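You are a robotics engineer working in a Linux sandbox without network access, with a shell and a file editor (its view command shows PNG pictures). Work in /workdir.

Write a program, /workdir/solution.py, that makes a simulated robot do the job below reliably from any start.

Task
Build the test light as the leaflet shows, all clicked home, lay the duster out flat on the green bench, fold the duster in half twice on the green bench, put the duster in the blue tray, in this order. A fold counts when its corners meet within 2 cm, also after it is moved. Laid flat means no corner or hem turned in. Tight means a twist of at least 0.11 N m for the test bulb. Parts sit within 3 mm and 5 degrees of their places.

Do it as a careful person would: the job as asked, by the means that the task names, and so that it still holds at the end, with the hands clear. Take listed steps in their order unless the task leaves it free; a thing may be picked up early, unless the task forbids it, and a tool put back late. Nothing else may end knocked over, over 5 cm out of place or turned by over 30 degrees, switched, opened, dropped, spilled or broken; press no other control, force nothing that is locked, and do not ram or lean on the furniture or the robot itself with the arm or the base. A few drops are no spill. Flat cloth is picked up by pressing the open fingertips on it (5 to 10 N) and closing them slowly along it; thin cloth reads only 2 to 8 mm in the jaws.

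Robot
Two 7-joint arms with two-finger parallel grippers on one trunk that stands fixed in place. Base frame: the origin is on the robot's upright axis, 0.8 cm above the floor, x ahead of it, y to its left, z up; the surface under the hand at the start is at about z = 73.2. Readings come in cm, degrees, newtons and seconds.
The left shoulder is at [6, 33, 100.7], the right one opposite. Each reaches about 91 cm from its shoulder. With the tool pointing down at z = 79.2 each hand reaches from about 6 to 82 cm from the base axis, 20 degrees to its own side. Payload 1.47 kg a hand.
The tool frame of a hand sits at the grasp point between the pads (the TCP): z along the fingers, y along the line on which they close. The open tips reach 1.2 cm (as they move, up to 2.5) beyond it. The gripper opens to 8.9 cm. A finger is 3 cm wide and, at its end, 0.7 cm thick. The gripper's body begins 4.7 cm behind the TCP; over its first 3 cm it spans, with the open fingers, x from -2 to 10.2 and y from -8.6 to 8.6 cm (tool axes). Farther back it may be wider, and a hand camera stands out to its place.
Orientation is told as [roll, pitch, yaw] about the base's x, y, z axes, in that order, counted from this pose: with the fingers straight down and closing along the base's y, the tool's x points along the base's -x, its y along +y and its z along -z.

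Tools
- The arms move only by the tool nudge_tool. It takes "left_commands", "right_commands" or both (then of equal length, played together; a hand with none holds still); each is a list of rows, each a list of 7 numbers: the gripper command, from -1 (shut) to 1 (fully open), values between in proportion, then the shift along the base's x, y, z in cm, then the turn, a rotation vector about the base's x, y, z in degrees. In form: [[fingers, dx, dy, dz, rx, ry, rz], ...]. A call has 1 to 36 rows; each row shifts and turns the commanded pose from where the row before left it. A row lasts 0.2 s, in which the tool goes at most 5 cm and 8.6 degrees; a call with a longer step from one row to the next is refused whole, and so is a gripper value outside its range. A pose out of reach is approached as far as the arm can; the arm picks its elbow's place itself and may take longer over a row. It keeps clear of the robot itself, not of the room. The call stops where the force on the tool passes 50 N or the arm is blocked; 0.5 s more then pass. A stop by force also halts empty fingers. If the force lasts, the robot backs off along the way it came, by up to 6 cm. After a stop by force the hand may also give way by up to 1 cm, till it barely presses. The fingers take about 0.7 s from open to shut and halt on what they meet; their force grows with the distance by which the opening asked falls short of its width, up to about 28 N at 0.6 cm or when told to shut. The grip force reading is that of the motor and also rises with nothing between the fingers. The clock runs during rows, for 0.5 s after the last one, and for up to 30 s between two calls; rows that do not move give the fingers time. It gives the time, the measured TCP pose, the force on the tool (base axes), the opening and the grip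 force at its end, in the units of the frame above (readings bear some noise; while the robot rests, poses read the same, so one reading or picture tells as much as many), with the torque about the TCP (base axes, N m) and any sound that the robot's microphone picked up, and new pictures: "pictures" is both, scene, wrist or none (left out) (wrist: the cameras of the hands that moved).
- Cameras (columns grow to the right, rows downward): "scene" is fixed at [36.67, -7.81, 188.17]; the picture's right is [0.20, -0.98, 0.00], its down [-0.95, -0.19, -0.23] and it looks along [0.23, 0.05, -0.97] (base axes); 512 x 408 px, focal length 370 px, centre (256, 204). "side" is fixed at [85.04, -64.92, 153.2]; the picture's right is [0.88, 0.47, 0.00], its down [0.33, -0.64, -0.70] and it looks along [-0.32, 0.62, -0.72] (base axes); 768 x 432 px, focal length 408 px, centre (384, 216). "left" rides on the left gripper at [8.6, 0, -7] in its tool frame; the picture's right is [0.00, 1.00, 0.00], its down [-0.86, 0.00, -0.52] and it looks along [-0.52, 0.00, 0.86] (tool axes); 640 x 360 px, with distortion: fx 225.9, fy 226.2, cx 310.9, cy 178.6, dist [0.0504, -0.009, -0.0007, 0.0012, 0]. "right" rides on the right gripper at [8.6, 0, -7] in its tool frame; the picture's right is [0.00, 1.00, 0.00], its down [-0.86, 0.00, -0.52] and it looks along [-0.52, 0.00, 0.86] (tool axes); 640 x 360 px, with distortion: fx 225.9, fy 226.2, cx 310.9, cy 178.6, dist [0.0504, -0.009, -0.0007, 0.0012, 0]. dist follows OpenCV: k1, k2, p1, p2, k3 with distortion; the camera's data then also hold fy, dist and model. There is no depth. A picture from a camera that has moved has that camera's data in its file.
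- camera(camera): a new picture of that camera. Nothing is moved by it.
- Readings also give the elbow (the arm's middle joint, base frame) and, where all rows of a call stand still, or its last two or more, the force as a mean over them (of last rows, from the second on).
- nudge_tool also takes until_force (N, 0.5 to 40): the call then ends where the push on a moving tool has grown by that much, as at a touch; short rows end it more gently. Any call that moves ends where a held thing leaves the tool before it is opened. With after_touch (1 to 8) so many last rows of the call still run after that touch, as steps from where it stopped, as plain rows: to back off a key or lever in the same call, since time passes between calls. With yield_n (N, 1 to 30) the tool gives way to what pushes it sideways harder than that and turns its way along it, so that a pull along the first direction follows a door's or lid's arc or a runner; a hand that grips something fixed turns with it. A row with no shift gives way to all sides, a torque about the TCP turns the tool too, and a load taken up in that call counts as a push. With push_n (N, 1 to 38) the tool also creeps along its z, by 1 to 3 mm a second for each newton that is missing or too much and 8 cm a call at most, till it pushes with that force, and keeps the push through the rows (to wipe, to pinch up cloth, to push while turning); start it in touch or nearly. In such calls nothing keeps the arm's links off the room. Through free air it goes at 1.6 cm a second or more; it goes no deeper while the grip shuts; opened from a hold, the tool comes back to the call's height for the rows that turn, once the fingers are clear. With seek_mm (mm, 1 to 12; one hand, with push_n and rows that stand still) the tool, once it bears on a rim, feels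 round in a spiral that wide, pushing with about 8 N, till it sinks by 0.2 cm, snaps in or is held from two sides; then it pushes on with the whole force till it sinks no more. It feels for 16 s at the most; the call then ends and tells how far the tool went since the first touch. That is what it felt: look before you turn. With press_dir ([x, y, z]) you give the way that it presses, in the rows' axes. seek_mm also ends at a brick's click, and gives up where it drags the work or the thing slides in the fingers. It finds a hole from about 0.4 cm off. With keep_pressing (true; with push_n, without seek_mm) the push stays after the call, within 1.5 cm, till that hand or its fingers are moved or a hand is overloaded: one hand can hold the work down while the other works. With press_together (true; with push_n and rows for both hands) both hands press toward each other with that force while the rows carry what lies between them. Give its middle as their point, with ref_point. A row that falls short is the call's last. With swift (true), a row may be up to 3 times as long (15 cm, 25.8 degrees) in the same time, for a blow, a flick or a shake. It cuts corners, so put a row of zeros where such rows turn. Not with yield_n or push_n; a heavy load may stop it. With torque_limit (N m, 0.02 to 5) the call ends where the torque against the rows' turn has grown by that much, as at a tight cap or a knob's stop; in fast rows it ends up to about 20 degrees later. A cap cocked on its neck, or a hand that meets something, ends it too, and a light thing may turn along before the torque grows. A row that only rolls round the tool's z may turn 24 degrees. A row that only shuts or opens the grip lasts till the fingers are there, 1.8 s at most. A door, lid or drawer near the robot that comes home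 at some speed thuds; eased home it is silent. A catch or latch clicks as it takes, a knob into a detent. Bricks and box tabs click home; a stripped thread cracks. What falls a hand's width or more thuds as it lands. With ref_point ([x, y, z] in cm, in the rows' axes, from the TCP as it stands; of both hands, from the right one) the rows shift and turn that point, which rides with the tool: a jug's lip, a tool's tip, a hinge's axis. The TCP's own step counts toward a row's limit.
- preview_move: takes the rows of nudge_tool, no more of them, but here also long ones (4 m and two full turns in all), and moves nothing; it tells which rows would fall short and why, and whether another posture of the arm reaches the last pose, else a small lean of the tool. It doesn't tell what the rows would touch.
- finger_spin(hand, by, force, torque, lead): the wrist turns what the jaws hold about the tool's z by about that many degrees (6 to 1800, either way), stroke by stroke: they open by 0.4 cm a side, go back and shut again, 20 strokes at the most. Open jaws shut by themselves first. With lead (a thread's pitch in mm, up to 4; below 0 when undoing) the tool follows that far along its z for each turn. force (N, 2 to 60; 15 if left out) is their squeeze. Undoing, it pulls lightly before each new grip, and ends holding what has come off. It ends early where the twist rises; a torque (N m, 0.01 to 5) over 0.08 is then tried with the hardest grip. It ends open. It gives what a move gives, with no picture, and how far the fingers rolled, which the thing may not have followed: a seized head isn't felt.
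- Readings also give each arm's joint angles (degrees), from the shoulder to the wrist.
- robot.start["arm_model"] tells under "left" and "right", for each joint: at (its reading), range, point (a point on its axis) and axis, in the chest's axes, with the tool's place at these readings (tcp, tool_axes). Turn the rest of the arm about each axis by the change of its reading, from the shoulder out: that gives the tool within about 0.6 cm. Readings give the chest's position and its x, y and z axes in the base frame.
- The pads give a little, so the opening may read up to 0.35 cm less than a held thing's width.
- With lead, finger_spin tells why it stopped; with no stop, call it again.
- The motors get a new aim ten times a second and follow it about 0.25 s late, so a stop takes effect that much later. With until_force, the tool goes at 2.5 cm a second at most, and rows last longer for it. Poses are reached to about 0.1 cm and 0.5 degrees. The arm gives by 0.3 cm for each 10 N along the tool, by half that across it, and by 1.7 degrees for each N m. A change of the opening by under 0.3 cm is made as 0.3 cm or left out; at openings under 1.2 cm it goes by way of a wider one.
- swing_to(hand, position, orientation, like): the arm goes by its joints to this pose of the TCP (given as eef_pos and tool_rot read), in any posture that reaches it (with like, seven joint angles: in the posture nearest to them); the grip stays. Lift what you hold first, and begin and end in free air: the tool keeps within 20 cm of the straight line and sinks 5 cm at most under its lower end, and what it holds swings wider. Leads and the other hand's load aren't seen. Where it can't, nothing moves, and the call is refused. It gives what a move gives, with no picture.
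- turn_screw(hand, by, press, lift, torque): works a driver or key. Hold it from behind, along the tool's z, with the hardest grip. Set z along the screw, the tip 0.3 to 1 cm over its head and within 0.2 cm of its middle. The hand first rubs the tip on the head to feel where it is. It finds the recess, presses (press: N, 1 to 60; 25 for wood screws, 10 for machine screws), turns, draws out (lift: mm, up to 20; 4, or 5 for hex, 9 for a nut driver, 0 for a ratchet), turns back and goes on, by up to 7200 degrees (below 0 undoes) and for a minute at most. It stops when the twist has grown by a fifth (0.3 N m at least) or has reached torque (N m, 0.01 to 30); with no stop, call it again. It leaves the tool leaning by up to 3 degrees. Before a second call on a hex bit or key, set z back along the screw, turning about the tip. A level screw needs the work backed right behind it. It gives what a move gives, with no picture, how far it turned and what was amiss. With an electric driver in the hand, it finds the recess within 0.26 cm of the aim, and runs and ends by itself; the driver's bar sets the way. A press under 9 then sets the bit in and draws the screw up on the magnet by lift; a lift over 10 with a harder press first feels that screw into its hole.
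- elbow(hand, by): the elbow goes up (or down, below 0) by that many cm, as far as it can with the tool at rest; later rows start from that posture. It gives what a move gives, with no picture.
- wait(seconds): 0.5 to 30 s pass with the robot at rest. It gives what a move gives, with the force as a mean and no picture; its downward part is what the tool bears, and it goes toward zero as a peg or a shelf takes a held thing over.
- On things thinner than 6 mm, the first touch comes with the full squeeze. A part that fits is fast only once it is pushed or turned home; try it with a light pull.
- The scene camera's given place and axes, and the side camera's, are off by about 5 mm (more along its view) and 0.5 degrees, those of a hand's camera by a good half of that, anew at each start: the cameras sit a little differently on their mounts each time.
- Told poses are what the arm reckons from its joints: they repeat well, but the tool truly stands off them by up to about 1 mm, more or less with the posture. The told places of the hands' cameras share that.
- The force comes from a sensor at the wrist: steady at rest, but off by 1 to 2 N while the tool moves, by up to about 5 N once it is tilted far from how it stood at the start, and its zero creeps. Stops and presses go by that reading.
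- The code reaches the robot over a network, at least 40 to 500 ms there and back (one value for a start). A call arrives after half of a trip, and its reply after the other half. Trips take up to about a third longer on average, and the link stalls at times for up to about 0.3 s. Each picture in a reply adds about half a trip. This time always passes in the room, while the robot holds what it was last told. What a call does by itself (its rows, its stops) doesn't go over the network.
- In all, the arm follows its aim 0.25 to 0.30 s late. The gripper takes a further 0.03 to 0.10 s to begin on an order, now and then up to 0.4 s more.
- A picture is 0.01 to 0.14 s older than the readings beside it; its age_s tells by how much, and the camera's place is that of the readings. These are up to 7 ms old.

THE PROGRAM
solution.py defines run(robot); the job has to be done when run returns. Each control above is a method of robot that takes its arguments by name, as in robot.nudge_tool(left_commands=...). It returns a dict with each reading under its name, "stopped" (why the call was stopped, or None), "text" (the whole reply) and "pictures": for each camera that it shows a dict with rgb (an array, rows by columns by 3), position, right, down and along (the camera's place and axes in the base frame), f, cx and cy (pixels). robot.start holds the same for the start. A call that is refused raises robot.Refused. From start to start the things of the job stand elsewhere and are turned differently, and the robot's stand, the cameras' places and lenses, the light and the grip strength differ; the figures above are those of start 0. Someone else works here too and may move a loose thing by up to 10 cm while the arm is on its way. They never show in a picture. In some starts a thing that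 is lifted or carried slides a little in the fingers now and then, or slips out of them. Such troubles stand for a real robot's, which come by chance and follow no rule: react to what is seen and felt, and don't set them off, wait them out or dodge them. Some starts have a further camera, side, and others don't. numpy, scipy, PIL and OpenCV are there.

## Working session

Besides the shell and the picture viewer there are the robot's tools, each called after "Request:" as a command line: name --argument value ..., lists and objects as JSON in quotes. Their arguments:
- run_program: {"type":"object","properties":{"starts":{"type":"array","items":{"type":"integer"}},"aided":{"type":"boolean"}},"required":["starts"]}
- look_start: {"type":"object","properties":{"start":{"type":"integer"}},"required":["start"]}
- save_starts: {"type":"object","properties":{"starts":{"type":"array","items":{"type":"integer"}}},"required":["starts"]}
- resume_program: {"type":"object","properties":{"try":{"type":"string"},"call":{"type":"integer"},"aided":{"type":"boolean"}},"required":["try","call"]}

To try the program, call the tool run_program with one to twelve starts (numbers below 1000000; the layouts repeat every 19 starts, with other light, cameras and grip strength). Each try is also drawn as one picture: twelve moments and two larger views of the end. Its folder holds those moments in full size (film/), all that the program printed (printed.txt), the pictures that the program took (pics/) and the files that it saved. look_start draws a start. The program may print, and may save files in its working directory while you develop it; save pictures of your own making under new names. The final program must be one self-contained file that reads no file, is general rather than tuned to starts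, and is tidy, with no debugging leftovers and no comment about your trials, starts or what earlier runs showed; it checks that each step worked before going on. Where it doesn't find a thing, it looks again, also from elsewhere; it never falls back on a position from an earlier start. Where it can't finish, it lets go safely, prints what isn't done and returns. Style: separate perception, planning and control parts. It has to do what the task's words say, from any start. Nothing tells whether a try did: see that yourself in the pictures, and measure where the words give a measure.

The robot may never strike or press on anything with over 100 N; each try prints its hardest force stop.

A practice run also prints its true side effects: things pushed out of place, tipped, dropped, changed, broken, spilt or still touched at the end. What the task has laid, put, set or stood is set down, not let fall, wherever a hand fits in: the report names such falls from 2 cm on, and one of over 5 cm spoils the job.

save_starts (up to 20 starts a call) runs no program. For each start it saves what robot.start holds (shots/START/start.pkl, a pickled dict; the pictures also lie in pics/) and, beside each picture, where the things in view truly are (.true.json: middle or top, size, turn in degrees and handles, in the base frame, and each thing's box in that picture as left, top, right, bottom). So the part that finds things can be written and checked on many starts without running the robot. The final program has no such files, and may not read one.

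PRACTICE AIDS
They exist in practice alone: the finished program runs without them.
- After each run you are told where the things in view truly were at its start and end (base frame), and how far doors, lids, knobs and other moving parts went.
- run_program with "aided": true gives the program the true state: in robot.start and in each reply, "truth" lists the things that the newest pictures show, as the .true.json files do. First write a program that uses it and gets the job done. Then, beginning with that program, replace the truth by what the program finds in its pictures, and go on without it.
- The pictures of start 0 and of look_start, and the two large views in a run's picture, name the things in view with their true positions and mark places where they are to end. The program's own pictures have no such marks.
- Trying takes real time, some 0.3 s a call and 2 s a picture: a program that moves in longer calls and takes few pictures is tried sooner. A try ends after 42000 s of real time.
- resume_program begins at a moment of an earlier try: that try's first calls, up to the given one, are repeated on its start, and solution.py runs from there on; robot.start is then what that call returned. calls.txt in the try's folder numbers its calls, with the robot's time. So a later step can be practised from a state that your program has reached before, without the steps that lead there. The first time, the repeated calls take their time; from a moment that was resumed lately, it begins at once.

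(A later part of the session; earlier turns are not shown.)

```bash
cd /workdir && cat src/80_duster.py
```

```text
class Folder:
    """Lays the duster out flat, folds it twice and puts it in the tray. It looks at the duster before each step."""

    TUGS = np.array([(1, 1), (-1, -1), (1, -1), (-1, 1)])

    def __init__(self, cell):
        self.cell, self.scene, self.hand = cell, cell.scene, cell.use(cell.left)
        self.folds, self.tugs = [], 0
        self.survey()
        self.place = self.last_seen = folding_place(self.scene, cell.hands)

    def survey(self):
        """Looks over the bench between the board and the wall."""
        views, wall = [], self.scene.high[1]
        for x, y in ((0, 8), (14, 27), (-10, 30), (-3, wall - 15), (8, wall - 20), (-12, wall - 20)):
            try:
                views.append(self.cell.look(self.hand, slab(24, 24, 0, 1) + (x, y, 0), 34))
                if len(views) > 3:
                    return self.scene.update_tray(views)
            except Mishap as mishap:
                print(f"Looking for the tray: {mishap}.")
        raise Failure("the blue tray is nowhere to be seen")

    def finish(self):
        for _ in self.cell.rounds(45):
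            try:
                duster = self.look()
                if not is_folded(duster, self.folds):
                    self.folds = []
                    self.spread(duster)
                elif not self.folds:
                    self.fold_first(duster)
                elif len(self.folds) == 1:
                    self.fold_second(duster)
                elif not self.is_in_tray(duster.points):
                    self.stow(duster)
                else:
                    return
            except Mishap as mishap:
                print(f"The duster: {mishap}; looking again.")
                for hand in self.cell.hands:
                    hand.let_go()
        raise Failure("the duster won't take its shape")

    def is_in_tray(self, places):
        return np.abs(apply(inverse(self.scene.tray), at_height(places, 0))).max() < TRAY_SIDE / 2

    def level(self):
        """The height of the duster's outline."""
        return 0.15 + 0.2 * len(self.folds) + TRAY_FLOOR * self.is_in_tray(self.last_seen)

    def look(self):
        """The duster's whole outline, from above the place where it should be or else from wherever it is found."""
        hand, side = self.cell.use(self.hand), (34, 30, 19)[len(self.folds)]
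        elsewhere = iter([self.place, self.scene.tray[:2, 3], (10, 10), (-10, 10), (15, 40)])
        area, views = slab(side, side, 0, 0) + at_height(self.last_seen, 0), []
        for _ in range(9):
            views.append(self.cell.look(hand, area, 5 + side))
            duster = Outline.find(views, "yellow", self.level(), (self.scene.low[0] - 4, -10), (30, self.scene.high[1]))
            if not duster:
                area = slab(side, side, 0, 0) + at_height(next(elsewhere, self.place), 0)
            elif len(duster.hidden):
                area = at_height(duster.hidden[::8, None] + 2 * self.TUGS, 0).reshape(-1, 3)
            else:
                self.last_seen = duster.middle
                return duster
        raise Failure("the duster is nowhere to be seen")

    def check_unmoved(self, hand, duster):
        hand.rest()
        if not duster.is_seen_in(hand.view(), "yellow", self.level()):
            raise Mishap("it has moved")

    def spread(self, duster):
        """Drags the next corner out; what trails behind it is drawn flat."""
        way = self.TUGS[self.tugs % 4]
        self.tugs += 1
        self.tug(duster, way, self.place + way * (16.5, 13.5))

    def tug(self, duster, way, goal):
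        hand, space = self.hand, self.scene.space()
        above, start, end, clear = plan_tug(space, hand, duster, way, np.maximum(goal, self.scene.low + 1.7))
        hand.travel(space, above, TUG_OPENING)
        hand.move(start, step=2.5)
        count = int(length((end - start)[:3, 3]) / 2) + 1
        steps = [np.zeros(3)] * 3 + [(end - start)[:3, 3] / count] * count
        Team(hand).play([[hand.row(np.eye(4), pose_of(step))] for step in steps], push=4)
        hand.move(raised(hand.pose, 2), clear, step=3)
        self.last_seen = self.place

    def fold_first(self, duster):
        """Folds the flat duster with both hands, or drags it toward its place if they can't do that where it is."""
        lay = plan_first_fold(self.scene, self.scene.space(), self.cell.hands, duster.corners())
        if not lay:
            goals = self.place + self.TUGS * DUSTER_SIDE / 2
            lags = [goal @ way - (duster.points @ way).max() for goal, way in zip(goals, self.TUGS)]
            return self.tug(duster, self.TUGS[np.argmax(lags)], goals[np.argmax(lags)])
        team = self.pinch(duster, lay, 6, (0.1, 1.2))
        self.draw_along(team, lay.stations[1:7])
        first, last = (lay.stations[[0, -1]] @ [0, 0, tip_reach(0), 1])[..., :2]
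        held = duster.corners()[int(lay.along[0] < 0)] + last - first - lay.width / 2 * lay.along
        hem = self.find_hem(team, held, lay.along)
        *over, down = pose_of(at_height(hem - held, 0)) @ lay.stations[7:]
        team.move(*over, down, step=2)
        self.folds, self.last_seen = [lay.along], hem.mean(0) + lay.along * DUSTER_SIDE / 4
        team.fingers(0, 0, *np.linspace(1.3, lay.width + 0.6, 5), slide=at_height(-lay.along / 2, 0), push=F1[0])
        team.move(raised(np.array([hand.pose for hand in team.hands]), 4), step=1.5)

    def find_hem(self, team, expected, along):
        """The corners of the half that lies on the bench."""
        self.hand.rest()
        outline = Outline.find([hand.view() for hand in team.hands], "yellow", 0.15, expected.min(0) - 12, expected.max(0) + 12)
        corners = [outline and outline.corner_near(place, unit(place - expected.mean(0)) - along) for place in expected]
        if any(corner is None for corner in corners):
            raise Mishap("it doesn't lie as it should")
        return np.array(corners)

    def fold_second(self, duster):
        lay = plan_second_fold(self.scene, self.hand, duster, self.folds)
        if not lay:
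            raise Failure("there is no room for the second fold")
        team = self.pinch(duster, lay, F2[2], (0.1, 0.62))
        team.move(*lay.stations[1:-1], step=2.2)
        self.folds.append(lay.along)
        self.last_seen = lay.stations[-2, 0, :2, 3] - 6 * lay.along
        team.fingers(1.3, 1.7, 2.1, 2.5, 3, slide=at_height(0.6 * lay.along, 0.35))
        team.move(lay.stations[-1], opening=3)

    def draw_along(self, team, stations):
        """Lifts the duster and lays it down. It is swung along briskly as it lands, so that its lower end trails."""
        team.move(*stations[:3], step=2.5)
        team.move(*stations[3:5], step=4.99)
        team.move(*stations[5:], step=1.8)

    def stow(self, duster):
        lay = plan_stow(self.scene, self.hand, duster, self.folds)
        if not lay:
            raise Failure("the tray is out of reach")
        team = self.pinch(duster, lay, ST[2], (0.4, 0.8))
        team.move(*lay.stations[1:], step=2.2)
        self.last_seen = self.scene.tray[:2, 3]
        team.fingers(0, 0, *np.linspace(1.3, lay.width, 6), push=6)
        team.move([raised(self.hand.pose, 6)], opening=lay.width, step=2)

    def pinch(self, duster, lay, push, thickness, slide=(0, 0, 0)):
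        """Pinches up a pleat with each hand. Its thickness tells whether all layers are cleanly in the fingers."""
        space = self.scene.space()
        for hand, pose in zip(lay.hands, lay.stations[0]):
            self.cell.parked = [other for other in self.cell.parked if other is not hand]
            hand.travel(space, raised(pose, 5), lay.width)
        self.check_unmoved(self.hand, duster)
        waiting = dict(zip(lay.hands, lay.stations[0]))
        for offset in (0, 0.55, -0.55, 0.3, -0.3):
            team = Team(*waiting)
            team.move([shifted(pose, offset * pose[:3, 1]) for pose in waiting.values()], step=2.5)
            team.fingers(lay.width, lay.width, *np.linspace(lay.width, 1.2, 7), 0, 0, slide=slide, push=push)
            waiting = {hand: pose for hand, pose in waiting.items() if not thickness[0] < hand.opening < thickness[1]}
            if not waiting:
                return Team(*lay.hands)
            team = Team(*waiting)
            team.fingers(*np.linspace(1.3, lay.width, 6), push=push)
            team.move([raised(pose, 2.5) for pose in waiting.values()], opening=lay.width)
        raise Mishap("it can't be pinched")
```

```bash
cd /workdir && cat src/00_head.py src/30_cloth.py src/90_run.py
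```

```text
"""Build the test light, lay the duster flat, fold it twice and put it in the tray.

Lengths are in cm and angles in degrees. Poses are 4x4 matrices. All planning is done in the
work frame: its origin lies on the bench top under the middle of the test light's board,
x points to the back of the bench, y to the left and z up.
"""
import itertools
import re
from dataclasses import dataclass
from functools import cached_property

import cv2
import numpy as np
from scipy import ndimage, optimize
from scipy.spatial import ConvexHull, cKDTree
from scipy.spatial.transform import Rotation

# ======================================================================================
# Geometry
# ======================================================================================

UP = np.array([0.0, 0.0, 1.0])
TOOL_DOWN = np.diag([-1.0, 1.0, -1.0])


class Failure(Exception):
    """A step of the job can't be finished."""


class Mishap(Exception):
    """One action went wrong; the step may look again and go on."""


class Refusal(Mishap):
    """The robot refused a call and moved nothing."""


def unit(v):
    v = np.asarray(v, float)
    return v / np.maximum(np.linalg.norm(v, axis=-1, keepdims=True), 1e-12)


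def length(v):
    return np.linalg.norm(v, axis=-1)


def wrap(angle):
    return (angle + 180) % 360 - 180


def bearing(v):
    v = np.asarray(v)
    return np.degrees(np.arctan2(v[..., 1], v[..., 0]))


def heading(angle):
    a = np.radians(angle)
    return np.stack([np.cos(a), np.sin(a)], -1)


def at_height(xy, z):
    xy = np.asarray(xy, float)[..., :2]
    return np.concatenate([xy, np.zeros_like(xy[..., :1]) + np.asarray(z)[..., None]], -1)


def turn(vector):
    return Rotation.from_rotvec(np.asarray(vector, float), degrees=True).as_matrix()


def turn_vector(rotation):
    return Rotation.from_matrix(rotation).as_rotvec(degrees=True)


def pose_of(position=(0, 0, 0), rotation=np.eye(3)):
    position, rotation = np.asarray(position, float), np.asarray(rotation, float)
    pose = np.zeros(np.broadcast_shapes(position.shape[:-1], rotation.shape[:-2]) + (4, 4))
    pose[..., :3, :3], pose[..., :3, 3], pose[..., 3, 3] = rotation, position, 1
    return pose


def inverse(pose):
    return np.linalg.inv(pose)


def apply(pose, points):
    return np.asarray(points, float) @ pose[:3, :3].T + pose[:3, 3]


def shifted(pose, offset):
    return pose_of(offset) @ pose


def raised(pose, dz):
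    return shifted(pose, UP * dz)


def attitude(azimuth, lean=(0, 0)):
    """Tool rotation: the camera side faces `azimuth`, the fingers lean by the level vector `lean`."""
    return turn([lean[1], -lean[0], 0]) @ turn(UP * (azimuth + 180)) @ TOOL_DOWN


def azimuth_and_lean(rotation):
    axis = rotation[:3, 2]
    lean = unit(axis[:2]) * np.degrees(np.arctan2(length(axis[:2]), -axis[2]))
    return bearing(turn([-lean[1], lean[0], 0]) @ rotation[:3, 0]), lean


def grid(low, high, step):
    """Points of a level raster, indexed [x, y]."""
    return np.stack(np.meshgrid(*(np.arange(a, b + step / 2, step) for a, b in zip(low, high)), indexing="ij"), -1)


class Outline:
    """The outline of the duster or the tray, seen from above."""

    CELL = 0.125

    def __init__(self, places, patch, seen):
        contour = max(cv2.findContours(patch.astype(np.uint8), cv2.RETR_EXTERNAL, cv2.CHAIN_APPROX_NONE)[0], key=len)[:, 0]
        disc = (length(grid((-2.5, -2.5), (2.5, 2.5), self.CELL)) <= 2.5).astype(np.float32)
        edge = contour[:, 1], contour[:, 0]
        self.points, self.middle, self.area = places[edge], places[patch].mean(0), patch.sum() * self.CELL ** 2
        self.hidden = self.points[~ndimage.binary_erosion(seen, iterations=4, border_value=1)[edge]]
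        sums = cv2.filter2D(at_height(places, 1) * patch[..., None], -1, disc / disc.sum())[edge]
        self.sharpness = 1 - 2 * sums[:, 2]
        self.inward = unit(sums[:, :2] / sums[:, 2:] - self.points)
        self.yaw = cv2.minAreaRect(self.points.astype(np.float32))[2]

    @classmethod
    def find(cls, views, colour, height, low, high):
        """The largest patch of that colour within the rectangle, or None."""
        places = grid(low, high, cls.CELL)
        points = at_height(places, height)
        own = sum(view.sample(view.colours[colour], points) for view in views)
        seen = sum(view.sample(view.unhidden, points) for view in views)
        patches, count = ndimage.label(ndimage.binary_opening(own > 0.5 * seen))
        sizes = np.bincount(patches.ravel())[1:] * cls.CELL ** 2
        if not count or sizes.max() < 40:
            return None
        return cls(places, ndimage.binary_fill_holes(patches == np.argmax(sizes) + 1), seen > 0.5)

    def axes(self, direction=(1, 0)):
        """The direction of the sides that is nearest to the given one, and the one to the left of it."""
        yaw = self.yaw + 90 * np.round((bearing(direction) - self.yaw) / 90)
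        return heading(np.array([yaw, yaw + 90]))

    def corners(self, direction=(1, 0)):
        """The corners as seen along that direction, indexed [behind or ahead, left or right]."""
        diagonals = np.array([[(-1, 1), (-1, -1)], [(1, 1), (1, -1)]]) @ self.axes(direction)
        return self.points[np.argmax(diagonals @ self.points.T, -1)]

    def corner_near(self, place, direction):
        """The corner within 9 cm of the place that points in that direction, or None."""
        near = self.points[length(self.points - place) < 9]
        return near[np.argmax(near @ direction)] if len(near) else None

    def spans(self, direction=(1, 0)):
        """Where the outline begins and ends along that direction, from its middle, in six lanes from left to right."""
        along, across = self.axes(direction) @ (self.points - self.middle).T
        lanes = np.linspace(across.max() - 2.2, across.min() + 2.2, 6)
        return np.array([np.percentile(along[np.abs(across - lane) < 0.5], (25, 75)) for lane in lanes])

    def is_seen_in(self, view, colour, height):
        """Whether the view shows the outline where it was."""
        inside, outside = (at_height(self.points + self.inward * depth, height) for depth in (0.7, -0.9))
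        wrong = view.sample(view.colours["green"], inside) + view.sample(view.colours[colour], outside)
        return wrong.sum() < 0.25 * view.sample(view.unhidden, inside).sum() + 1


def is_flat(duster):
    """Whether the duster has its full size everywhere and four sharp corners."""
    if duster.area < 0.945 * DUSTER_SIDE ** 2:
        return False
    widths = np.diff([duster.spans(axis) for axis in duster.axes()])
    sharpness = [duster.sharpness[length(duster.points - corner) < 0.6].max() for corner in duster.corners().reshape(4, 2)]
    return widths.min() > 0.955 * DUSTER_SIDE and min(sharpness) > 0.33


def is_folded(duster, folds):
    """Whether the duster has the shape that the folds give it; each is the direction in which its crease lies."""
    if not folds:
        return is_flat(duster)
    sizes = np.array([DUSTER_SIDE / 2, DUSTER_SIDE / len(folds)])
    if abs(duster.area / sizes.prod() - 1) > 0.2:
        return False
    excess = np.diff([duster.spans(axis) for axis in duster.axes(folds[0])])[..., 0] - sizes[:, None]
    return excess.min() > -2 and excess.max() < 2


def do_job(cell, to_do):
    """Works through the job and strikes each finished step off the list."""
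    cell.find_bench()
    cell.use(cell.left)
    builder = Builder(cell)
    for part in KIT:
        builder.fit(part)
        to_do.pop(0)
    Folder(cell).finish()
    to_do.pop(0)


def run(robot):
    cell = Workcell(Link(robot))
    to_do = [f"fit the {part.name}" for part in KIT] + ["lay the duster flat, fold it twice and put it in the tray"]
    try:
        do_job(cell, to_do)
    except (Failure, Mishap) as trouble:
        print(f"Stopped because {trouble}. Not done: {'; '.join(to_do)}.")
    for hand in cell.hands if cell.scene else ():
        try:
            hand.let_go()
            cell.park(hand)
        except Mishap as mishap:
            print(f"The {hand.side} hand isn't parked: {mishap}.")
```

```bash
cd /workdir && cat src/60_hand.py src/70_cell.py
```

```text
# ======================================================================================
# Control
# ======================================================================================


class Link:
    """The connection to the robot; it keeps the newest readings and the sounds of catches."""

    def __init__(self, robot):
        self.robot, self.reading, self.sounds = robot, robot.start, []

    def call(self, name, **arguments):
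        try:
            reply = getattr(self.robot, name)(**arguments)
        except self.robot.Refused as refusal:
            raise Refusal(f"{name} was refused: {refusal}") from None
        if "left_eef_pos" in reply:
            self.reading = reply
        heard = " ".join(line for line in reply["text"].splitlines() if line.startswith("heard"))
        self.sounds += re.findall("snap|pop", heard.replace("click", "snap"))
        return reply


class Team:
    """One hand, or both in step. Stations and rows are lists with an entry for each hand."""

    def __init__(self, *hands):
        self.hands, self.link = hands, hands[0].link

    def play(self, rows, push=0, **options):
        """Plays the rows, pressing down with that push, and tells why they were stopped, if they were."""
        if push:
            options.update(push_n=push, press_dir=[0, 0, -1])
        for first in range(0, len(rows), 36):
            commands = {f"{hand.side}_commands": list(own) for hand, own in zip(self.hands, zip(*rows[first:first + 36]))}
            stop = self.link.call("nudge_tool", **commands, **options)["stopped"]
            for hand in self.hands if stop or push else ():
                hand.commanded = None
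            if stop:
                return stop
        return ""

    def move(self, *stations, opening=None, step=4.5, **options):
        """Sets the opening, then moves straight through the stations. An unasked stop is a mishap.

        The move goes on if a held thing seems to be lost, since that is also felt when the fingertips leave a surface.
        """
        for _ in range(4):
            path = [[hand.aim for hand in self.hands]] * (1 + any(opening not in (None, hand.asked) for hand in self.hands))
            for station in stations:
                legs = list(zip(self.hands, path[-1], station))
                count = max(len(hand.way(start, end, step)) for hand, start, end in legs)
                path += zip(*(hand.way(start, end, step, count) for hand, start, end in legs))
            for hand, end in zip(self.hands, path[-1]):
                hand.commanded = hand.frame @ end
            stop = self.play([[hand.row(start, end, opening) for hand, start, end in zip(self.hands, *pair)]
                              for pair in zip(path, path[1:])], **options)
            if "left the tool" not in stop:
                break
            misses = length(np.array(path)[..., :3, 3] - [hand.pose[:3, 3] for hand in self.hands]).sum(1)
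            stations = path[np.argmin(misses[:-1]) + 1:]
        if stop and not ("until_force" in options and "asked" in stop):
            raise Mishap(stop)
        return stop

    def fingers(self, *openings, slide=(0, 0, 0), **options):
        """Drives the fingers through the openings, a row each. The hands slide by so much for each cm that they open."""
        for hand in self.hands if any(slide) else ():
            hand.commanded = None
        shifts = np.outer(np.diff([self.hands[0].asked, *openings]), slide)
        return self.play([[hand.row(np.eye(4), pose_of(shift), opening) for hand in self.hands]
                          for opening, shift in zip(openings, shifts)], **options)


class Hand:
    """Moves one hand and takes pictures with its camera, all in the work frame."""

    def __init__(self, link, side):
        self.link, self.side = link, side
        self.arm = Arm(link.robot.start, side)
        self.frame = np.eye(4)
        self.asked = FULL_OPENING
        self.told_mount = inverse(self.pose) @ View.told_pose(link.robot.start["pictures"][side])
        self.mount = self.told_mount
        self.commanded, self.is_calibrated = None, False
        self.force_zero = self.torque_zero = np.zeros(3)

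    def read(self, name):
        return np.array(self.link.reading[f"{self.side}_{name}"])

    @property
    def pose(self):
        rotation = Rotation.from_euler("xyz", self.read("tool_rot"), degrees=True).as_matrix() @ TOOL_DOWN
        return inverse(self.frame) @ pose_of(self.read("eef_pos"), rotation)

    @property
    def aim(self):
        """The pose that the next row starts from."""
        if self.commanded is not None and length(self.commanded[:3, 3] - self.read("eef_pos")) < 0.25:
            return inverse(self.frame) @ self.commanded
        return self.pose

    @property
    def opening(self):
        return float(self.read("gripper_width"))

    @property
    def shoulder(self):
        return apply(inverse(self.frame), self.arm.shoulder)

    def outward(self, point):
        return bearing(np.asarray(point)[..., :2] - self.shoulder[:2])

    def way(self, start, end, step, least=1):
        """Poses from start to end, turning the wrist the way round that keeps it off its stops."""
        ends = []
        for pose in (start, end):
            (azimuth, lean), middle = azimuth_and_lean(pose), self.outward(pose[:3, 3])
            ends.append(np.r_[pose[:3, 3], middle + wrap(azimuth - middle), lean])
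        change = ends[1] - ends[0]
        count = int(np.ceil(max(least, length(change[:3]) / step, (abs(change[3]) + length(change[4:])) / 8.4)))
        return [pose_of(s[:3], attitude(s[3], s[4:])) for s in np.linspace(*ends, count + 1)[1:]]

    def row(self, start, end, opening=None):
        """One row of a move, in the robot's axes."""
        if opening is not None:
            self.asked = opening
        shift = self.frame[:3, :3] @ (end[:3, 3] - start[:3, 3])
        twist = self.frame[:3, :3] @ turn_vector(end[:3, :3] @ start[:3, :3].T)
        return [float(v) for v in (np.clip(2 * self.asked / FULL_OPENING - 1, -1, 1), *shift, *twist)]

    def move(self, *stations, **options):
        return Team(self).move(*([station] for station in stations), **options)

    def fingers(self, *openings, **options):
        return Team(self).fingers(*openings, **options)

    def nudge(self, shift=(0, 0, 0), twist=(0, 0, 0), count=1, **options):
        """Shifts and turns the commanded pose by so much in all, in `count` rows."""
        step = pose_of(np.divide(shift, count), turn(np.divide(twist, count)))
        if self.commanded is not None:
            before = inverse(self.frame) @ self.commanded
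            self.commanded = self.frame @ pose_of(before[:3, 3] + shift, turn(twist) @ before[:3, :3])
        return Team(self).play([[self.row(np.eye(4), step)]] * count, **options)

    def swing(self, pose, posture):
        """Goes to the pose by the joints."""
        target, self.commanded = self.frame @ pose, None
        angles = Rotation.from_matrix(target[:3, :3] @ TOOL_DOWN).as_euler("xyz", degrees=True)
        reply = self.link.call("swing_to", hand=self.side, position=target[:3, 3].tolist(),
                               orientation=angles.tolist(), like=posture.tolist())
        if reply["stopped"]:
            raise Mishap(reply["stopped"])
        self.commanded = target

    def travel(self, space, goal, opening=None, load=None):
        """Goes to the goal by a way that is clear of the obstacles, and arrives with that opening."""
        try:
            self.follow(space, space.route(self, goal, opening or self.opening, load, direct=True), load)
        except Refusal:
            self.follow(space, space.route(self, goal, opening or self.opening, load, direct=False), load)
        if not np.allclose(self.aim, goal) or opening not in (None, self.asked):
            self.move(goal, opening=opening, step=2.5)

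    def follow(self, space, stops, load):
        """Goes up to the first stop and swings on to the others, or goes there straight if the swing is refused."""
        if not np.allclose(stops[0][0], self.aim):
            self.move(stops[0][0], step=3)
        for pose, posture in stops[1:]:
            try:
                self.swing(pose, posture)
            except Refusal:
                straight = self.arm.follow(self.read("joint angles"), self.frame @ np.array(self.way(self.aim, pose, 2)))
                if not space.passable(self, straight, self.opening, 1.2, load):
                    raise
                self.move(pose)
                if length((self.pose - pose)[:3, 3]) > 1:
                    raise

    def rest(self):
        """Lets the arm settle in free air, and takes the force felt there as zero."""
        self.link.call("wait", seconds=0.5)
        self.force_zero, self.torque_zero = self.read("wrist_force"), self.read("ft_torque")

    @property
    def force(self):
        return (self.read("wrist_force") - self.force_zero) @ self.frame[:3, :3]

    @property
    def twist(self):
        """The torque that resists a clockwise turn."""
        return (self.read("ft_torque") - self.torque_zero)[2]

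    def touch(self, pose, beyond, doubt=np.inf, force=3.0, step=0.2):
        """Goes down slowly to the pose and a little beyond, and tells how far above the pose something was touched.

        The force reading wavers in motion, so a touch more than `doubt` above the pose counts only if it repeats.
        """
        before = np.inf
        while True:
            self.move(raised(pose, -beyond), step=step, until_force=force)
            height = self.pose[2, 3] - pose[2, 3]
            if height < doubt or height > before - 0.1:
                return height
            before = height

    def bear(self, force, until=lambda: False):
        """Pushes straight down with that force, in steps that allow for the arm's give."""
        for _ in range(12):
            felt = self.force
            if until() or abs(force - felt[2]) < 2 and length(felt[:2]) < 2.5:
                return
            arm = self.pose[:3, 3] - self.shoulder
            give = (length(arm[:2]) * UP - arm[2] * unit(arm * [1, 1, 0])) * length(arm[:2]) / ARM_STIFFNESS
            change = np.clip(force - felt[2], -18, 9 if felt[2] < 16 else 4)
            self.nudge(at_height(felt / 30, 0) - give * change, count=3)

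    def let_go(self):
        """Sets down whatever the hand may hold, opens it a little and lifts it clear."""
        if self.asked == 0 and self.opening > 0.12:
            self.rest()
            self.touch(raised(self.pose, -self.pose[2, 3]), 0, doubt=0, step=0.5)
            self.fingers(*[self.opening + 1.3] * 2)
        if self.pose[2, 3] < 13:
            self.move(raised(self.pose, 3), step=1)

    def camera_model(self):
        """The hand's camera in the tool frame, with the fingers open."""
        return View(self.link.robot.start["pictures"][self.side], self.mount, np.eye(4), FULL_OPENING)

    def view(self):
        picture = self.link.call("camera", camera=self.side)["pictures"][self.side]
        tool = inverse(self.frame) @ View.told_pose(picture) @ inverse(self.told_mount)
        return View(picture, tool @ self.mount, tool, self.opening)


class Workcell:
    """Both hands at the bench, with what they have seen of it. One hand works while the other is parked."""

    def __init__(self, link):
        self.link = link
        self.left, self.right = self.hands = Hand(link, "left"), Hand(link, "right")
        self.scene, self.parked = None, []

    def other(self, hand):
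        return self.right if hand is self.left else self.left

    def rounds(self, count):
        """Counts the rounds of a step, as long as there is time for the job."""
        for number in range(count):
            if self.link.reading["clock"] > TIME_LIMIT:
                raise Failure("the job takes too long")
            yield number

    def find_bench(self):
        """Finds the board roughly, which sets the work frame, and parks both hands."""
        for shift in ((0, 0, 0), (-6, 0, 4), (14, 0, 0)):
            for hand in self.hands if any(shift) else ():
                hand.move(shifted(hand.aim, shift))
            picture = self.link.call("camera", camera="scene")["pictures"]["scene"]
            views = [hand.view() for hand in self.hands] + [View(picture, View.told_pose(picture))]
            frame, share = find_board(views, (15, -65), (100, 65), USUAL_BENCH_HEIGHT + np.arange(-3, 4), range(-45, 46, 3), 0.5)
            if share > 0.45:
                break
        else:
            raise Failure("the test light's board is nowhere to be seen")
        for hand, view in zip(self.hands, views):
            hand.frame, view.tool = frame, inverse(frame) @ view.tool
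        for view in views:
            view.pose = inverse(frame) @ view.pose
        self.scene = Scene(views)
        for hand in (self.right, self.left):
            self.park(hand)

    def park(self, hand):
        if hand not in self.parked:
            space = self.scene.space()
            hand.travel(space, space.parking(hand))
            self.parked.append(hand)

    def use(self, hand):
        """Gets the other hand out of the way and this one ready."""
        self.park(self.other(hand))
        self.parked = [self.other(hand)]
        for attempt in range(3):
            if not hand.is_calibrated:
                try:
                    self.calibrate(hand, attempt)
                except Mishap as mishap:
                    print(f"Finding the board with the {hand.side} hand: {mishap}")
        if not hand.is_calibrated:
            raise Failure("the board can't be measured")
        return hand

    def look(self, hand, points, distance, direction=UP, roll=None):
        """A view of the points through the hand's camera."""
        space = self.scene.space()
        hand.travel(space, space.viewpoint(hand, points, distance, direction, roll), FULL_OPENING)
        hand.rest()
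        return hand.view()

    def calibrate(self, hand, attempt):
        """Measures the board's place for this hand, and its camera's mount, from two far and five near views."""
        top, outward = BOARD[1::2], hand.outward((0, 0)) + 50 * attempt
        views = [self.look(hand, top * [2, 1.5, 1], 29, roll=-40 + 30 * attempt)]
        board, share = find_board(views, (-22, -28), (22, 28), [0], range(-8, 9), 0.25)
        if share < 0.35:
            raise Mishap("the board isn't where it seemed to be")
        hand.frame, views[0].tool = hand.frame @ board, inverse(board) @ views[0].tool
        for distance, roll, side, slant in ((28, 40, 180, 0.35), (17, 110, 90, 0.5), (17, 55, 180, 0.5), (17, 0, 0, 0),
                                            (17, -55, -90, 0.5), (17, -110, 180, 0.5)):
            views.append(self.look(hand, top, distance, at_height(heading(outward + side) * slant, 1), roll))
        board, hand.mount = calibrate(views, hand.told_mount)
        hand.frame, hand.is_calibrated = hand.frame @ board, True
        if not self.other(hand).is_calibrated:
            self.other(hand).frame = hand.frame

    def survey(self, hand, wide=False):
        """Looks the bench over for the loose parts and the clutter."""
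        xs, ys = ((-13, 3, 18), (-26, -4, 18, 38)) if wide else ((-11, 12), (-9, 15))
        patches = [slab(20, 30, 0, 1) + (x, y, 0) for row, x in enumerate(xs) for y in ys[::1 - 2 * (row % 2)]]
        views = []
        for patch in patches:
            try:
                views.append(self.look(hand, patch, 27))
            except Mishap as mishap:
                print(f"Looking the bench over: {mishap}")
        if not views:
            raise Mishap("the bench can't be looked over")
        self.scene.update(views, (-30, ys[0] - 17), (xs[-1] + 12, ys[-1] + 17))
```

```bash
cd /workdir && cat dev/flip1.py dev/v.py dev/y.py dev/x1.py dev/trace.py dev/hooks.py cl.sh l.sh build.sh
```

```text
def flip(f,d,roll,inset=1.0,w=2.8,side=4.6,far=True,zr=2.5,short=3.4,lean=15):
    C=d.corners(); held,free=(C[1],C[0]) if far else C; along=unit((free-held).sum(0)); ac=unit(held[0]-held[1]); S=f.scene.space(); st=[]
    for h,a,b,s in zip(f.cell.hands,held,free,(-1,1)):
        a=a+s*side*ac; b=b+s*side*ac; p=a+inset*along; L=length(b-p); u=unit(b-p)
        way=np.array([(0,.4,0),(1,3,0),(6,8,0),(L/2-.5,12,roll/3),(L-8,7.5,roll*2/3),(L-short,zr,roll),(L-2,6,0)])
        P,c=cloth_poses(S,h,at_height(p+np.outer(way[:,0],u),way[:,1]),[(bearing(ac),s*ac*lean,0)],w,np.outer(way[:,2],-along)); st.append(P); log(c)
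    lay=Lay(f.cell.hands,np.stack(st,1),along,w,0); t=f.pinch(d,lay,6,(.1,1.3),at_height(-along/2,0)); shot(f,'p',2)
    t.move(*lay.stations[1:4],step=1.8); rel(f,'top'); shot(f,'t',4); t.move(*lay.stations[4:6],step=1.8); rel(f,'end %s'%[h.opening for h in t.hands])
    t.fingers(1.3,2.2,3.1,3.1,slide=at_height(.3*along,0)); rel(f,'open')
    t.move(lay.stations[6]); rel(f,'off'); f.folds=[-along]; f.last_seen=free.mean(0)-7*along; return f.look()
def flip2(f,d,roll,inset=1.0,w=2.8,off=0,way_=(0,1),zr=2.5,short=3.4,push=8):
    C=d.corners(way_); held,free=C; along=unit((free-held).sum(0)); ac=unit(held[0]-held[1]); ac*=np.sign(ac[0]); S=f.scene.space(); h=f.hand
    a,b=C.mean(1)-off*d.axes(f.folds[0])[0]; p=a+inset*along; L=length(b-p)
    way=np.array([(0,.4,0),(1,3,0),(6,8,0),(L/2-.5,12,roll/3),(L-8,7.5,roll*2/3),(L-short,zr,roll),(L-2,6,0)])
    P,c=cloth_poses(S,h,at_height(p+np.outer(way[:,0],along),way[:,1]),pinch_attitudes(ac),w,np.outer(way[:,2],-along))
    lay=Lay((h,),P[:,None],along,w,0); t=f.pinch(d,lay,push,(.1,1.3),at_height(-along/2,0)); shot(f,'p',2)
    t.move(*lay.stations[1:4],step=1.8); rel(f,'top'); shot(f,'t',4); t.move(*lay.stations[4:6],step=1.8); rel(f,'end %s'%[h.opening for h in t.hands]); shot(f,'e',2)
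    t.fingers(1.3,2.2,3.1,3.1,slide=at_height(.3*along,0))
    t.move(lay.stations[6]); rel(f,'off'); f.folds.append(-along); f.last_seen=free.mean(0)-7*along; return f.look()
def sweep(f,p,along,w=8,ac=(1,0)):
    h=f.hand; a=np.array([-along[1],along[0]]); a*=np.sign(a@ac); P=tips_at(at_height(p,.9),attitude(bearing(a),along*1.5),1.3)
    h.move(raised(P,5),opening=1.3); h.move(P,step=1.5); h.fingers(1.3,1.3,*np.linspace(2,w,7),slide=at_height(.5*along,0),push=5); rel(f,'swept'); h.move(raised(h.pose,5),step=1.5); rel(f,'off')
def exp(robot):
    f=begin(robot,'074_start10/c126'); d=f.look(); d=flip2(f,d,35,inset=2.1,w=5.0,short=4.9); a=f.lay.along
    sweep(f,d.middle-1*a,a); _l(f)
def begin(robot,state):
    c=load_state(robot,'/workdir/runs/'+state+'.state'); f=Folder.__new__(Folder); f.cell,f.scene,f.hand=c,c.scene,c.left; f.__dict__.update(c.folder); CUR[0]=None; return f
def setlay(f,lay):
    f.lay=lay; f.sgn=np.sign(lay.stations[-1,0,:2,1]@lay.along); C=corners(f.hand.frame)[:,:2]
    if len(f.folds)==1:
        lead=(C-C.mean(0))@lay.along>0; top=np.isin(range(4),f.tops); ORDER[0]=f.order=np.argsort(np.where(lead,1-top,2+top))
def run(robot):
    try: exp(robot)
    except Done: pass
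    except Exception as e: log('EXC',traceback.format_exc()[-600:])
LIMIT[0]=1300
def shot(f,tag,z=8):
    L=f.cell.link; F=f.hand.frame; c=np.mean([h.pose[:3,3] for h in f.lay.hands],0)-[0,0,z]; ims=[]
    for cam in ('side','left'):
        try: p=L.robot.camera(camera=cam)['pictures'][cam]; _N[0]+=1
        except L.robot.Refused: _N[0]+=1; ims.append(np.zeros((200,200,3),np.uint8)); continue
        v=View(p,inverse(F)@View.told_pose(p)); n=140 if cam=='side' else 330
        ims.append(cv2.resize(cv2.getRectSubPix(v.rgb[...,::-1].copy(),(n,n),tuple(v.project(c)) if cam=='side' else (311,170)),(200,200),interpolation=cv2.INTER_AREA))
    cv2.imwrite('shot%03d_%s.png'%(_N[0],tag),np.hstack(ims))
class Done(Exception): pass
STOP=9
_l=Folder.look
def look(f):
    d=_l(f); G=gaps(f.hand.frame)
    if len(f.folds)>=STOP or f.folds and not is_folded(d,f.folds): raise Done
    return d
Folder.look=look
RESUME=None
def vary(k): pass
def run(robot):
    try:
        vary(start_id())
        if robot.start['clock']>1:
            c=load_state(robot,'/workdir/runs/'+RESUME[start_id()]+'.state'); f=Folder.__new__(Folder); f.cell,f.scene,f.hand=c,c.scene,c.left; f.__dict__.update(c.folder)
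            f.finish()
        else: c=Workcell(Link(robot)); c.find_bench(); c.use(c.right); Folder(c).finish()
    except Done: pass
    except Exception as e: log('EXC',traceback.format_exc()[-600:])
import traceback
def after(cls,name,fn):
    f=getattr(cls,name)
    def g(self,*a,**k):
        x=f(self,*a,**k)
        try: fn(self,x,*a,**k)
        except Exception as e: log('traceerr',name,repr(e))
        return x
    setattr(cls,name,g)
def tr(p,h):
    t=TRUTH.get(TN[p])
    return '' if t is None else 'true %s t%d'%(apply(inverse(h.frame),t['centre']),t['tilt'])
def ps(p,P): return '%s t%.0f y%.0f'%(p.middle(P),tilt_of(P),bearing(-P[:3,2]) if abs(P[2,2])<.9 else bearing(P[:3,0]))
TAG=['init']
_print=print
def print(*a,**k):
    _print(*a,**k)
    if 'file' not in k: log('PRINT #%d'%_N[0],*a)
after(Hand,'view',lambda h,v:keep(v,TAG[0],frame=h.frame,side=h.side))
after(Link,'call',lambda L,r,*a,**k:heard(r) and log('   #%d'%_N[0],heard(r)))
after(Workcell,'calibrate',lambda c,x,h,a:log('cal #%d'%_N[0],h.side,(inverse(true_frame(shot_truth(start_id()%19)))@h.frame)[:3,3],(inverse(h.told_mount)@h.mount)[:3,3]))
after(Workcell,'survey',lambda c,x,h,w=False:log('survey #%d v%d'%(_N[0],_V[0]),w,[(p.name[-4:],*p.middle(P)[:2].round().astype(int).tolist()) for p,P in c.scene.poses.items() if p not in c.scene.fitted]))
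after(Builder,'inspect',lambda b,x,p:log('inspect #%d v%d'%(_N[0],_V[0]),p.name[-6:],x,ps(p,b.scene.poses[p]),tr(p,b.hand)))
after(TransferPlanner,'step',lambda s,t,h:log(' plan',s.hand.side,t and '%.0f>%.0f w%.1f o%.1f grip%s to %s'%(180-tilt_of(t.start@t.grip),180-tilt_of(t.goal@t.grip),t.width,t.opening,t.grip[:3,3],t.goal[:2,3].round(1))))
after(Builder,'take',lambda b,x,p,t:log(' took #%d'%_N[0],b.hand.opening))
_sd=Builder.set_down
def sd(b,p,place,seat):
    TAG[0]='held'; b.hand.view(); TAG[0]=p.name[-4:]; log(' over #%d v%d'%(_N[0],_V[0]),(b.hand.pose-place)[:3,3],tr(p,b.hand)); n=_N[0]; x=_sd(b,p,place,seat); log(' set',x,_N[0]-n,(b.hand.pose-place)[:3,3],b.hand.force); return x
Builder.set_down=sd
after(Builder,'latch_holder',lambda b,x,r:log(' latch #%d'%_N[0],x))
after(Builder,'press_home',lambda b,x,p:log(' pressed #%d'%_N[0],np.array(ZS[-3:])-ZS[-4]))
ZS=[]
after(Hand,'touch',lambda h,x,p,*a,**k:ZS.extend([p[2,3],h.pose[2,3]]))
after(Hand,'bear',lambda h,x,*a,**k:ZS.append(h.pose[2,3]))
TW=[]
after(Hand,'nudge',lambda h,x,*a,**k:TW.append(h.twist) if 'twist' in k else 'torque_limit' in k and log(' stroke #%d'%_N[0],x[:30]))
after(Builder,'wring',lambda b,x,*a:(log(' wring #%d'%_N[0],x,np.array(TW[-12:])),TW.clear()))
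after(Hand,'bear',lambda h,x,f,*a,**k:f>100 and log('  bear #%d'%_N[0],f,h.force,h.pose[:3,3]))
def save_state(c,name,folder=None):
    pickle.dump(dict(hands=[(h.frame,h.mount,h.told_mount,h.is_calibrated,h.asked) for h in c.hands],parked=[h.side for h in c.parked],low=c.scene.low,high=c.scene.high,clutter=c.scene.clutter,poses={KIT.index(p):P for p,P in c.scene.poses.items()},fitted=[KIT.index(p) for p in c.scene.fitted],sounds=c.link.sounds,tray=c.scene.tray,folder=folder,call=_N[0]),open(name+'.state','wb')); folder or log('STATE',name,'#%d'%_N[0],'t%.0f'%c.link.reading['clock'])
def load_state(robot,path):
    fix_start(robot); c=Workcell(Link(robot)); d=pickle.load(open(path,'rb'))
    for h,x in zip(c.hands,d['hands']): h.frame,h.mount,h.told_mount,h.is_calibrated,h.asked=x
    c.parked=[h for h in c.hands if h.side in d['parked']]; S=c.scene=Scene.__new__(Scene); S.low,S.high,S.clutter=d['low'],d['high'],d['clutter']; S.poses={KIT[i]:P for i,P in d['poses'].items()}; S.fitted=[KIT[i] for i in d['fitted']]; c.link.sounds+=d['sounds']; S.tray=d.get('tray'); c.folder=d.get('folder'); return c
after(Builder,'fit',lambda b,x,p:save_state(b.cell,p.name.split()[-1]))

def corners(F): return apply(inverse(F),TRUTH['duster']['own_corners'])
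def gaps(F):
    C=corners(F); return np.sort([length(a-b) for a,b in itertools.combinations(C,2)])
_TOP=[0]; LAST=[None]
after(Hand,'view',lambda h,v:LAST.__setitem__(0,v))
def looked(f,d):
    v=LAST[0]; n=len(f.folds); half=(24,18,12)[n]; c=f.place if n==0 else d.middle; k=128/half; F=f.hand.frame
    im=v.sample(v.rgb,at_height(grid(c-half,c+half-1/k,1/k),f.level()))[::-1,::-1,::-1].copy(); C=corners(F)
    for i,p in enumerate(C): cv2.circle(im,(int((c[1]+half-p[1])*k),int((c[0]+half-p[0])*k)),2,[(0,0,255),(255,0,0),(0,0,0),(255,255,255)][i],1)
    G=gaps(F); tag='%d #%d f%d %.2f'%(start_id(),_N[0],n,[TRUTH['duster']['lies_open'],G[1],G[-1]][n]); cv2.putText(im,tag,(3,250),0,.5,(255,255,255),1); cv2.imwrite('top%02d.png'%_TOP[0],im); _TOP[0]+=1
    more=''
    if n: A=d.axes(f.folds[0]); more='%s %s %s'%(np.diff(d.spans(A[0]))[[0,-1],0].round(1),np.diff(d.spans(A[1]))[[0,-1],0].round(1),(A@(C[getattr(f,'order',range(4)) if n>1 else range(4),:2]-d.middle).T).round(1).tolist())
    log('look',tag,'v%d'%_V[0],int(is_folded(d,f.folds)),'a%.2f'%(d.area/DUSTER_SIDE**2*2**n),d.middle.round(1),more)
    save_state(f.cell,'c%d'%_N[0],{k:v for k,v in f.__dict__.items() if k not in('cell','scene','hand','lay')})
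after(Folder,'look',looked)
after(Folder,'__init__',lambda f,x,c:log('folder #%d'%_N[0],f.place,f.scene.tray[:2,3],f.scene.low,f.scene.high))

ORDER=[np.arange(4)]; TOPS=[None]; CUR=[None]
def rel(f,tag):
    lay=f.lay; c=np.mean([apply(h.pose,[0,0,2.45]) for h in lay.hands],0); C=corners(f.hand.frame)[ORDER[0]]; a=unit(f.hand.pose[:2,1])*f.sgn if len(lay.hands)==1 else lay.along
    log(' ',tag,'#%d'%_N[0],'al',*((C-c)[:,:2]@a).round(1),'ac',*((C-c)[:,:2]@[-a[1],a[0]]).round(1),'z',*C[:,2].round(1))
_p=Folder.pinch
def pinch(f,d,lay,*a):
    f.lay=lay; CUR[0]=f; f.sgn=np.sign(lay.stations[-1,0,:2,1]@lay.along); C=corners(f.hand.frame)[:,:2]
    log(' lay',lay.along.round(1),[(int(azimuth_and_lean(p)[0]),int(180.5-tilt_of(p))) for p in lay.stations[0]],'c%.1f'%lay.cost)
    if not f.folds: ORDER[0]=np.arange(4); f.tops=np.argsort(C@lay.along)[:2]
    elif len(f.folds)==1 and hasattr(f,'tops'):
        lead=(C-C.mean(0))@lay.along>0; top=np.isin(range(4),f.tops); f.order=np.argsort(np.where(lead,1-top,2+top)); log(' order',f.order)
    if f.folds: ORDER[0]=getattr(f,'order',np.arange(4))
    t=_p(f,d,lay,*a); return t
Folder.pinch=pinch
_f=Team.fingers
def fingers(t,*a,**k):
    f=CUR[0]; shut=f and 'push' in k and a[-1]==0 and len(a)>5
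    if shut and f.folds: rel(f,'before')
    elif f and t.hands[0].asked==0 and a[-1]>0 and a[0]==0 or f and len(a)==5 and a[0]==1.3 and 'push' not in k: rel(f,'down')
    x=_f(t,*a,**k)
    if shut: rel(f,'pinch%s'%[h.opening for h in t.hands])
    return x
Team.fingers=fingers
def hemlog(f,x,t,e,a):
    C=corners(f.hand.frame)[:,:2]; rel(f,'laid'); log('  hem off',(x-e).round(1).tolist(),'err',[(p-C[np.argmin(length(C-p))]).round(1).tolist() for p in x])
after(Folder,'find_hem',hemlog)
after(Link,'call',lambda L,r,n,**k:n=='nudge_tool' and 'short' in r['text'] and log('   #%d'%_N[0],'SHORT',extra(r)[:300]))

# ---------------- dev hooks ----------------
import os,time,json,glob,pickle
np.set_printoptions(precision=2,suppress=True,linewidth=190)
_T0=time.time(); _LOG=open('log.txt','w') if 'runs' in os.getcwd() else None
def log(*a): print('%4.0f'%(time.time()-_T0),*a,file=_LOG,flush=True)
def start_id(): return int(os.getcwd().split('start')[-1].split('_')[0])
def shot_truth(i):
    T={}
    for f in glob.glob(f'/workdir/shots/{i}/pics/*.true.json'):
        for t in json.load(open(f))['things']:
            if t['name']=='blue tray' and 'top' not in t: continue
            T[t['name']]=t
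    return T
def true_frame(T):
    b=T['green bench']; return pose_of(b['top'],turn(UP*(b['yaw']+90)))@pose_of([-12.5,18.5,0])
TRUTH={}; _N=[0]; LIMIT=[1500]
_call=Link.call
def _logged(self,name,**kw):
    _N[0]+=1
    if _N[0]==1: LIMIT.append(time.time())
    if time.time()-LIMIT[1]>LIMIT[0]: raise TimeoutError('watchdog')
    try: r=_call(self,name,**kw)
    except Mishap as e: log('   #',_N[0],e); raise
    for t in r.get('truth') or []:
        if t['name']=='blue tray' and 'top' not in t: continue
        TRUTH[t['name']]=t
    if r.get('stopped') and 'asked' not in r['stopped'] and 'seek_mm' not in kw: log('   #',_N[0],name,'STOPPED',r['stopped'])
    return r
Link.call=_logged
_V=[0]
def keep(v,tag,**extra):
    os.makedirs('v',exist_ok=True)
    d=dict(png=cv2.imencode('.png',v.rgb[...,::-1])[1],f=v.focal[0],fy=v.focal[1],cx=v.centre[0],cy=v.centre[1],dist=v.distortion,pose=v.pose,tool=v.tool,opening=v.opening,truth=dict(TRUTH),call=_N[0],**extra)
    pickle.dump(d,open('v/%03d_%s.pkl'%(_V[0],tag),'wb')); _V[0]+=1
def loadv(f):
    d=pickle.load(open(f,'rb')); d['rgb']=cv2.imdecode(d['png'],1)[...,::-1]; v=View(d,d['pose'],d['tool'],d['opening']); v.d=d; return v
def extra(r): return ' | '.join(l.split('; the commanded')[0] for l in r['text'].split('\n') if not l.startswith(('left_','right_','chest','clock','right joints','left joints','stops so far')))
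def fix_start(robot):
    """resume support"""
    d=pickle.load(open(f'/workdir/shots/{start_id()%19}/start.pkl','rb'))
    if 'arm_model' not in robot.start or robot.start.get('clock',1)>0:
        r=robot.wait(seconds=1); r['arm_model']=d['arm_model']
        r['pictures']={c:robot.camera(camera=c)['pictures'][c] for c in('left','right','scene')}
        robot.start=r
def rig(robot):
    fix_start(robot)
    L=Link(robot); T=shot_truth(start_id()); F=true_frame(T); TRUTH.update(T)
    l,r=Hand(L,'left'),Hand(L,'right'); l.frame=r.frame=F
    for h in (l,r): h.asked=0 if h.read('grasp_force')>8 else h.opening
    for t in robot.start.get('truth') or []:
        if t['name']!='blue tray': TRUTH[t['name']]=t
    return L,l,r,F
def tipp(p,R,w): return pose_of(np.array(p,float)-R[:,2]*tip_reach(w),R)
def heard(r): return ' '.join(l for l in r['text'].split('\n') if l.startswith('heard'))
TN={HOLDER:'bulb holder',RING:'skirt ring',BULB:'test bulb',SWITCH:'switch module',FUSE:'fuse bridge',PROBE:'probe terminal',NEON:'pilot neon'}
#!/bin/bash
# cloth log digest: cl.sh RUN [pattern]
for d in /workdir/runs/$1*; do echo "== $(basename $d) $(grep ' f0 ' $d/log.txt | awk '{printf "%s ",substr($6,3)} END {print $4}')"; sed -n '/ look /,$p; /pinch #/,$p' $d/log.txt | uniq | grep -v ' f0 ' | grep -E "${2:-.}" | cut -c6-175 | sed "s/  */ /g; s/[][,'()]//g"; done
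#!/bin/bash
# logs of the last N runs
for d in $(ls -d /workdir/runs/* | tail -${1:-1}); do echo "= $(basename $d)"; grep -E "${2:-.}" $d/log.txt | cut -c6-190 | sed "s/  */ /g; s/[][,'()]//g; s/ #[0-9]*//"; done
#!/bin/bash
cd /workdir
if [ $# -eq 0 ]; then cat src/*.py > solution.py; else cat src/*.py dev/hooks.py "$@" > solution.py; fi
cat src/*.py dev/hooks.py > dev/lib.py
python -m py_compile solution.py
```

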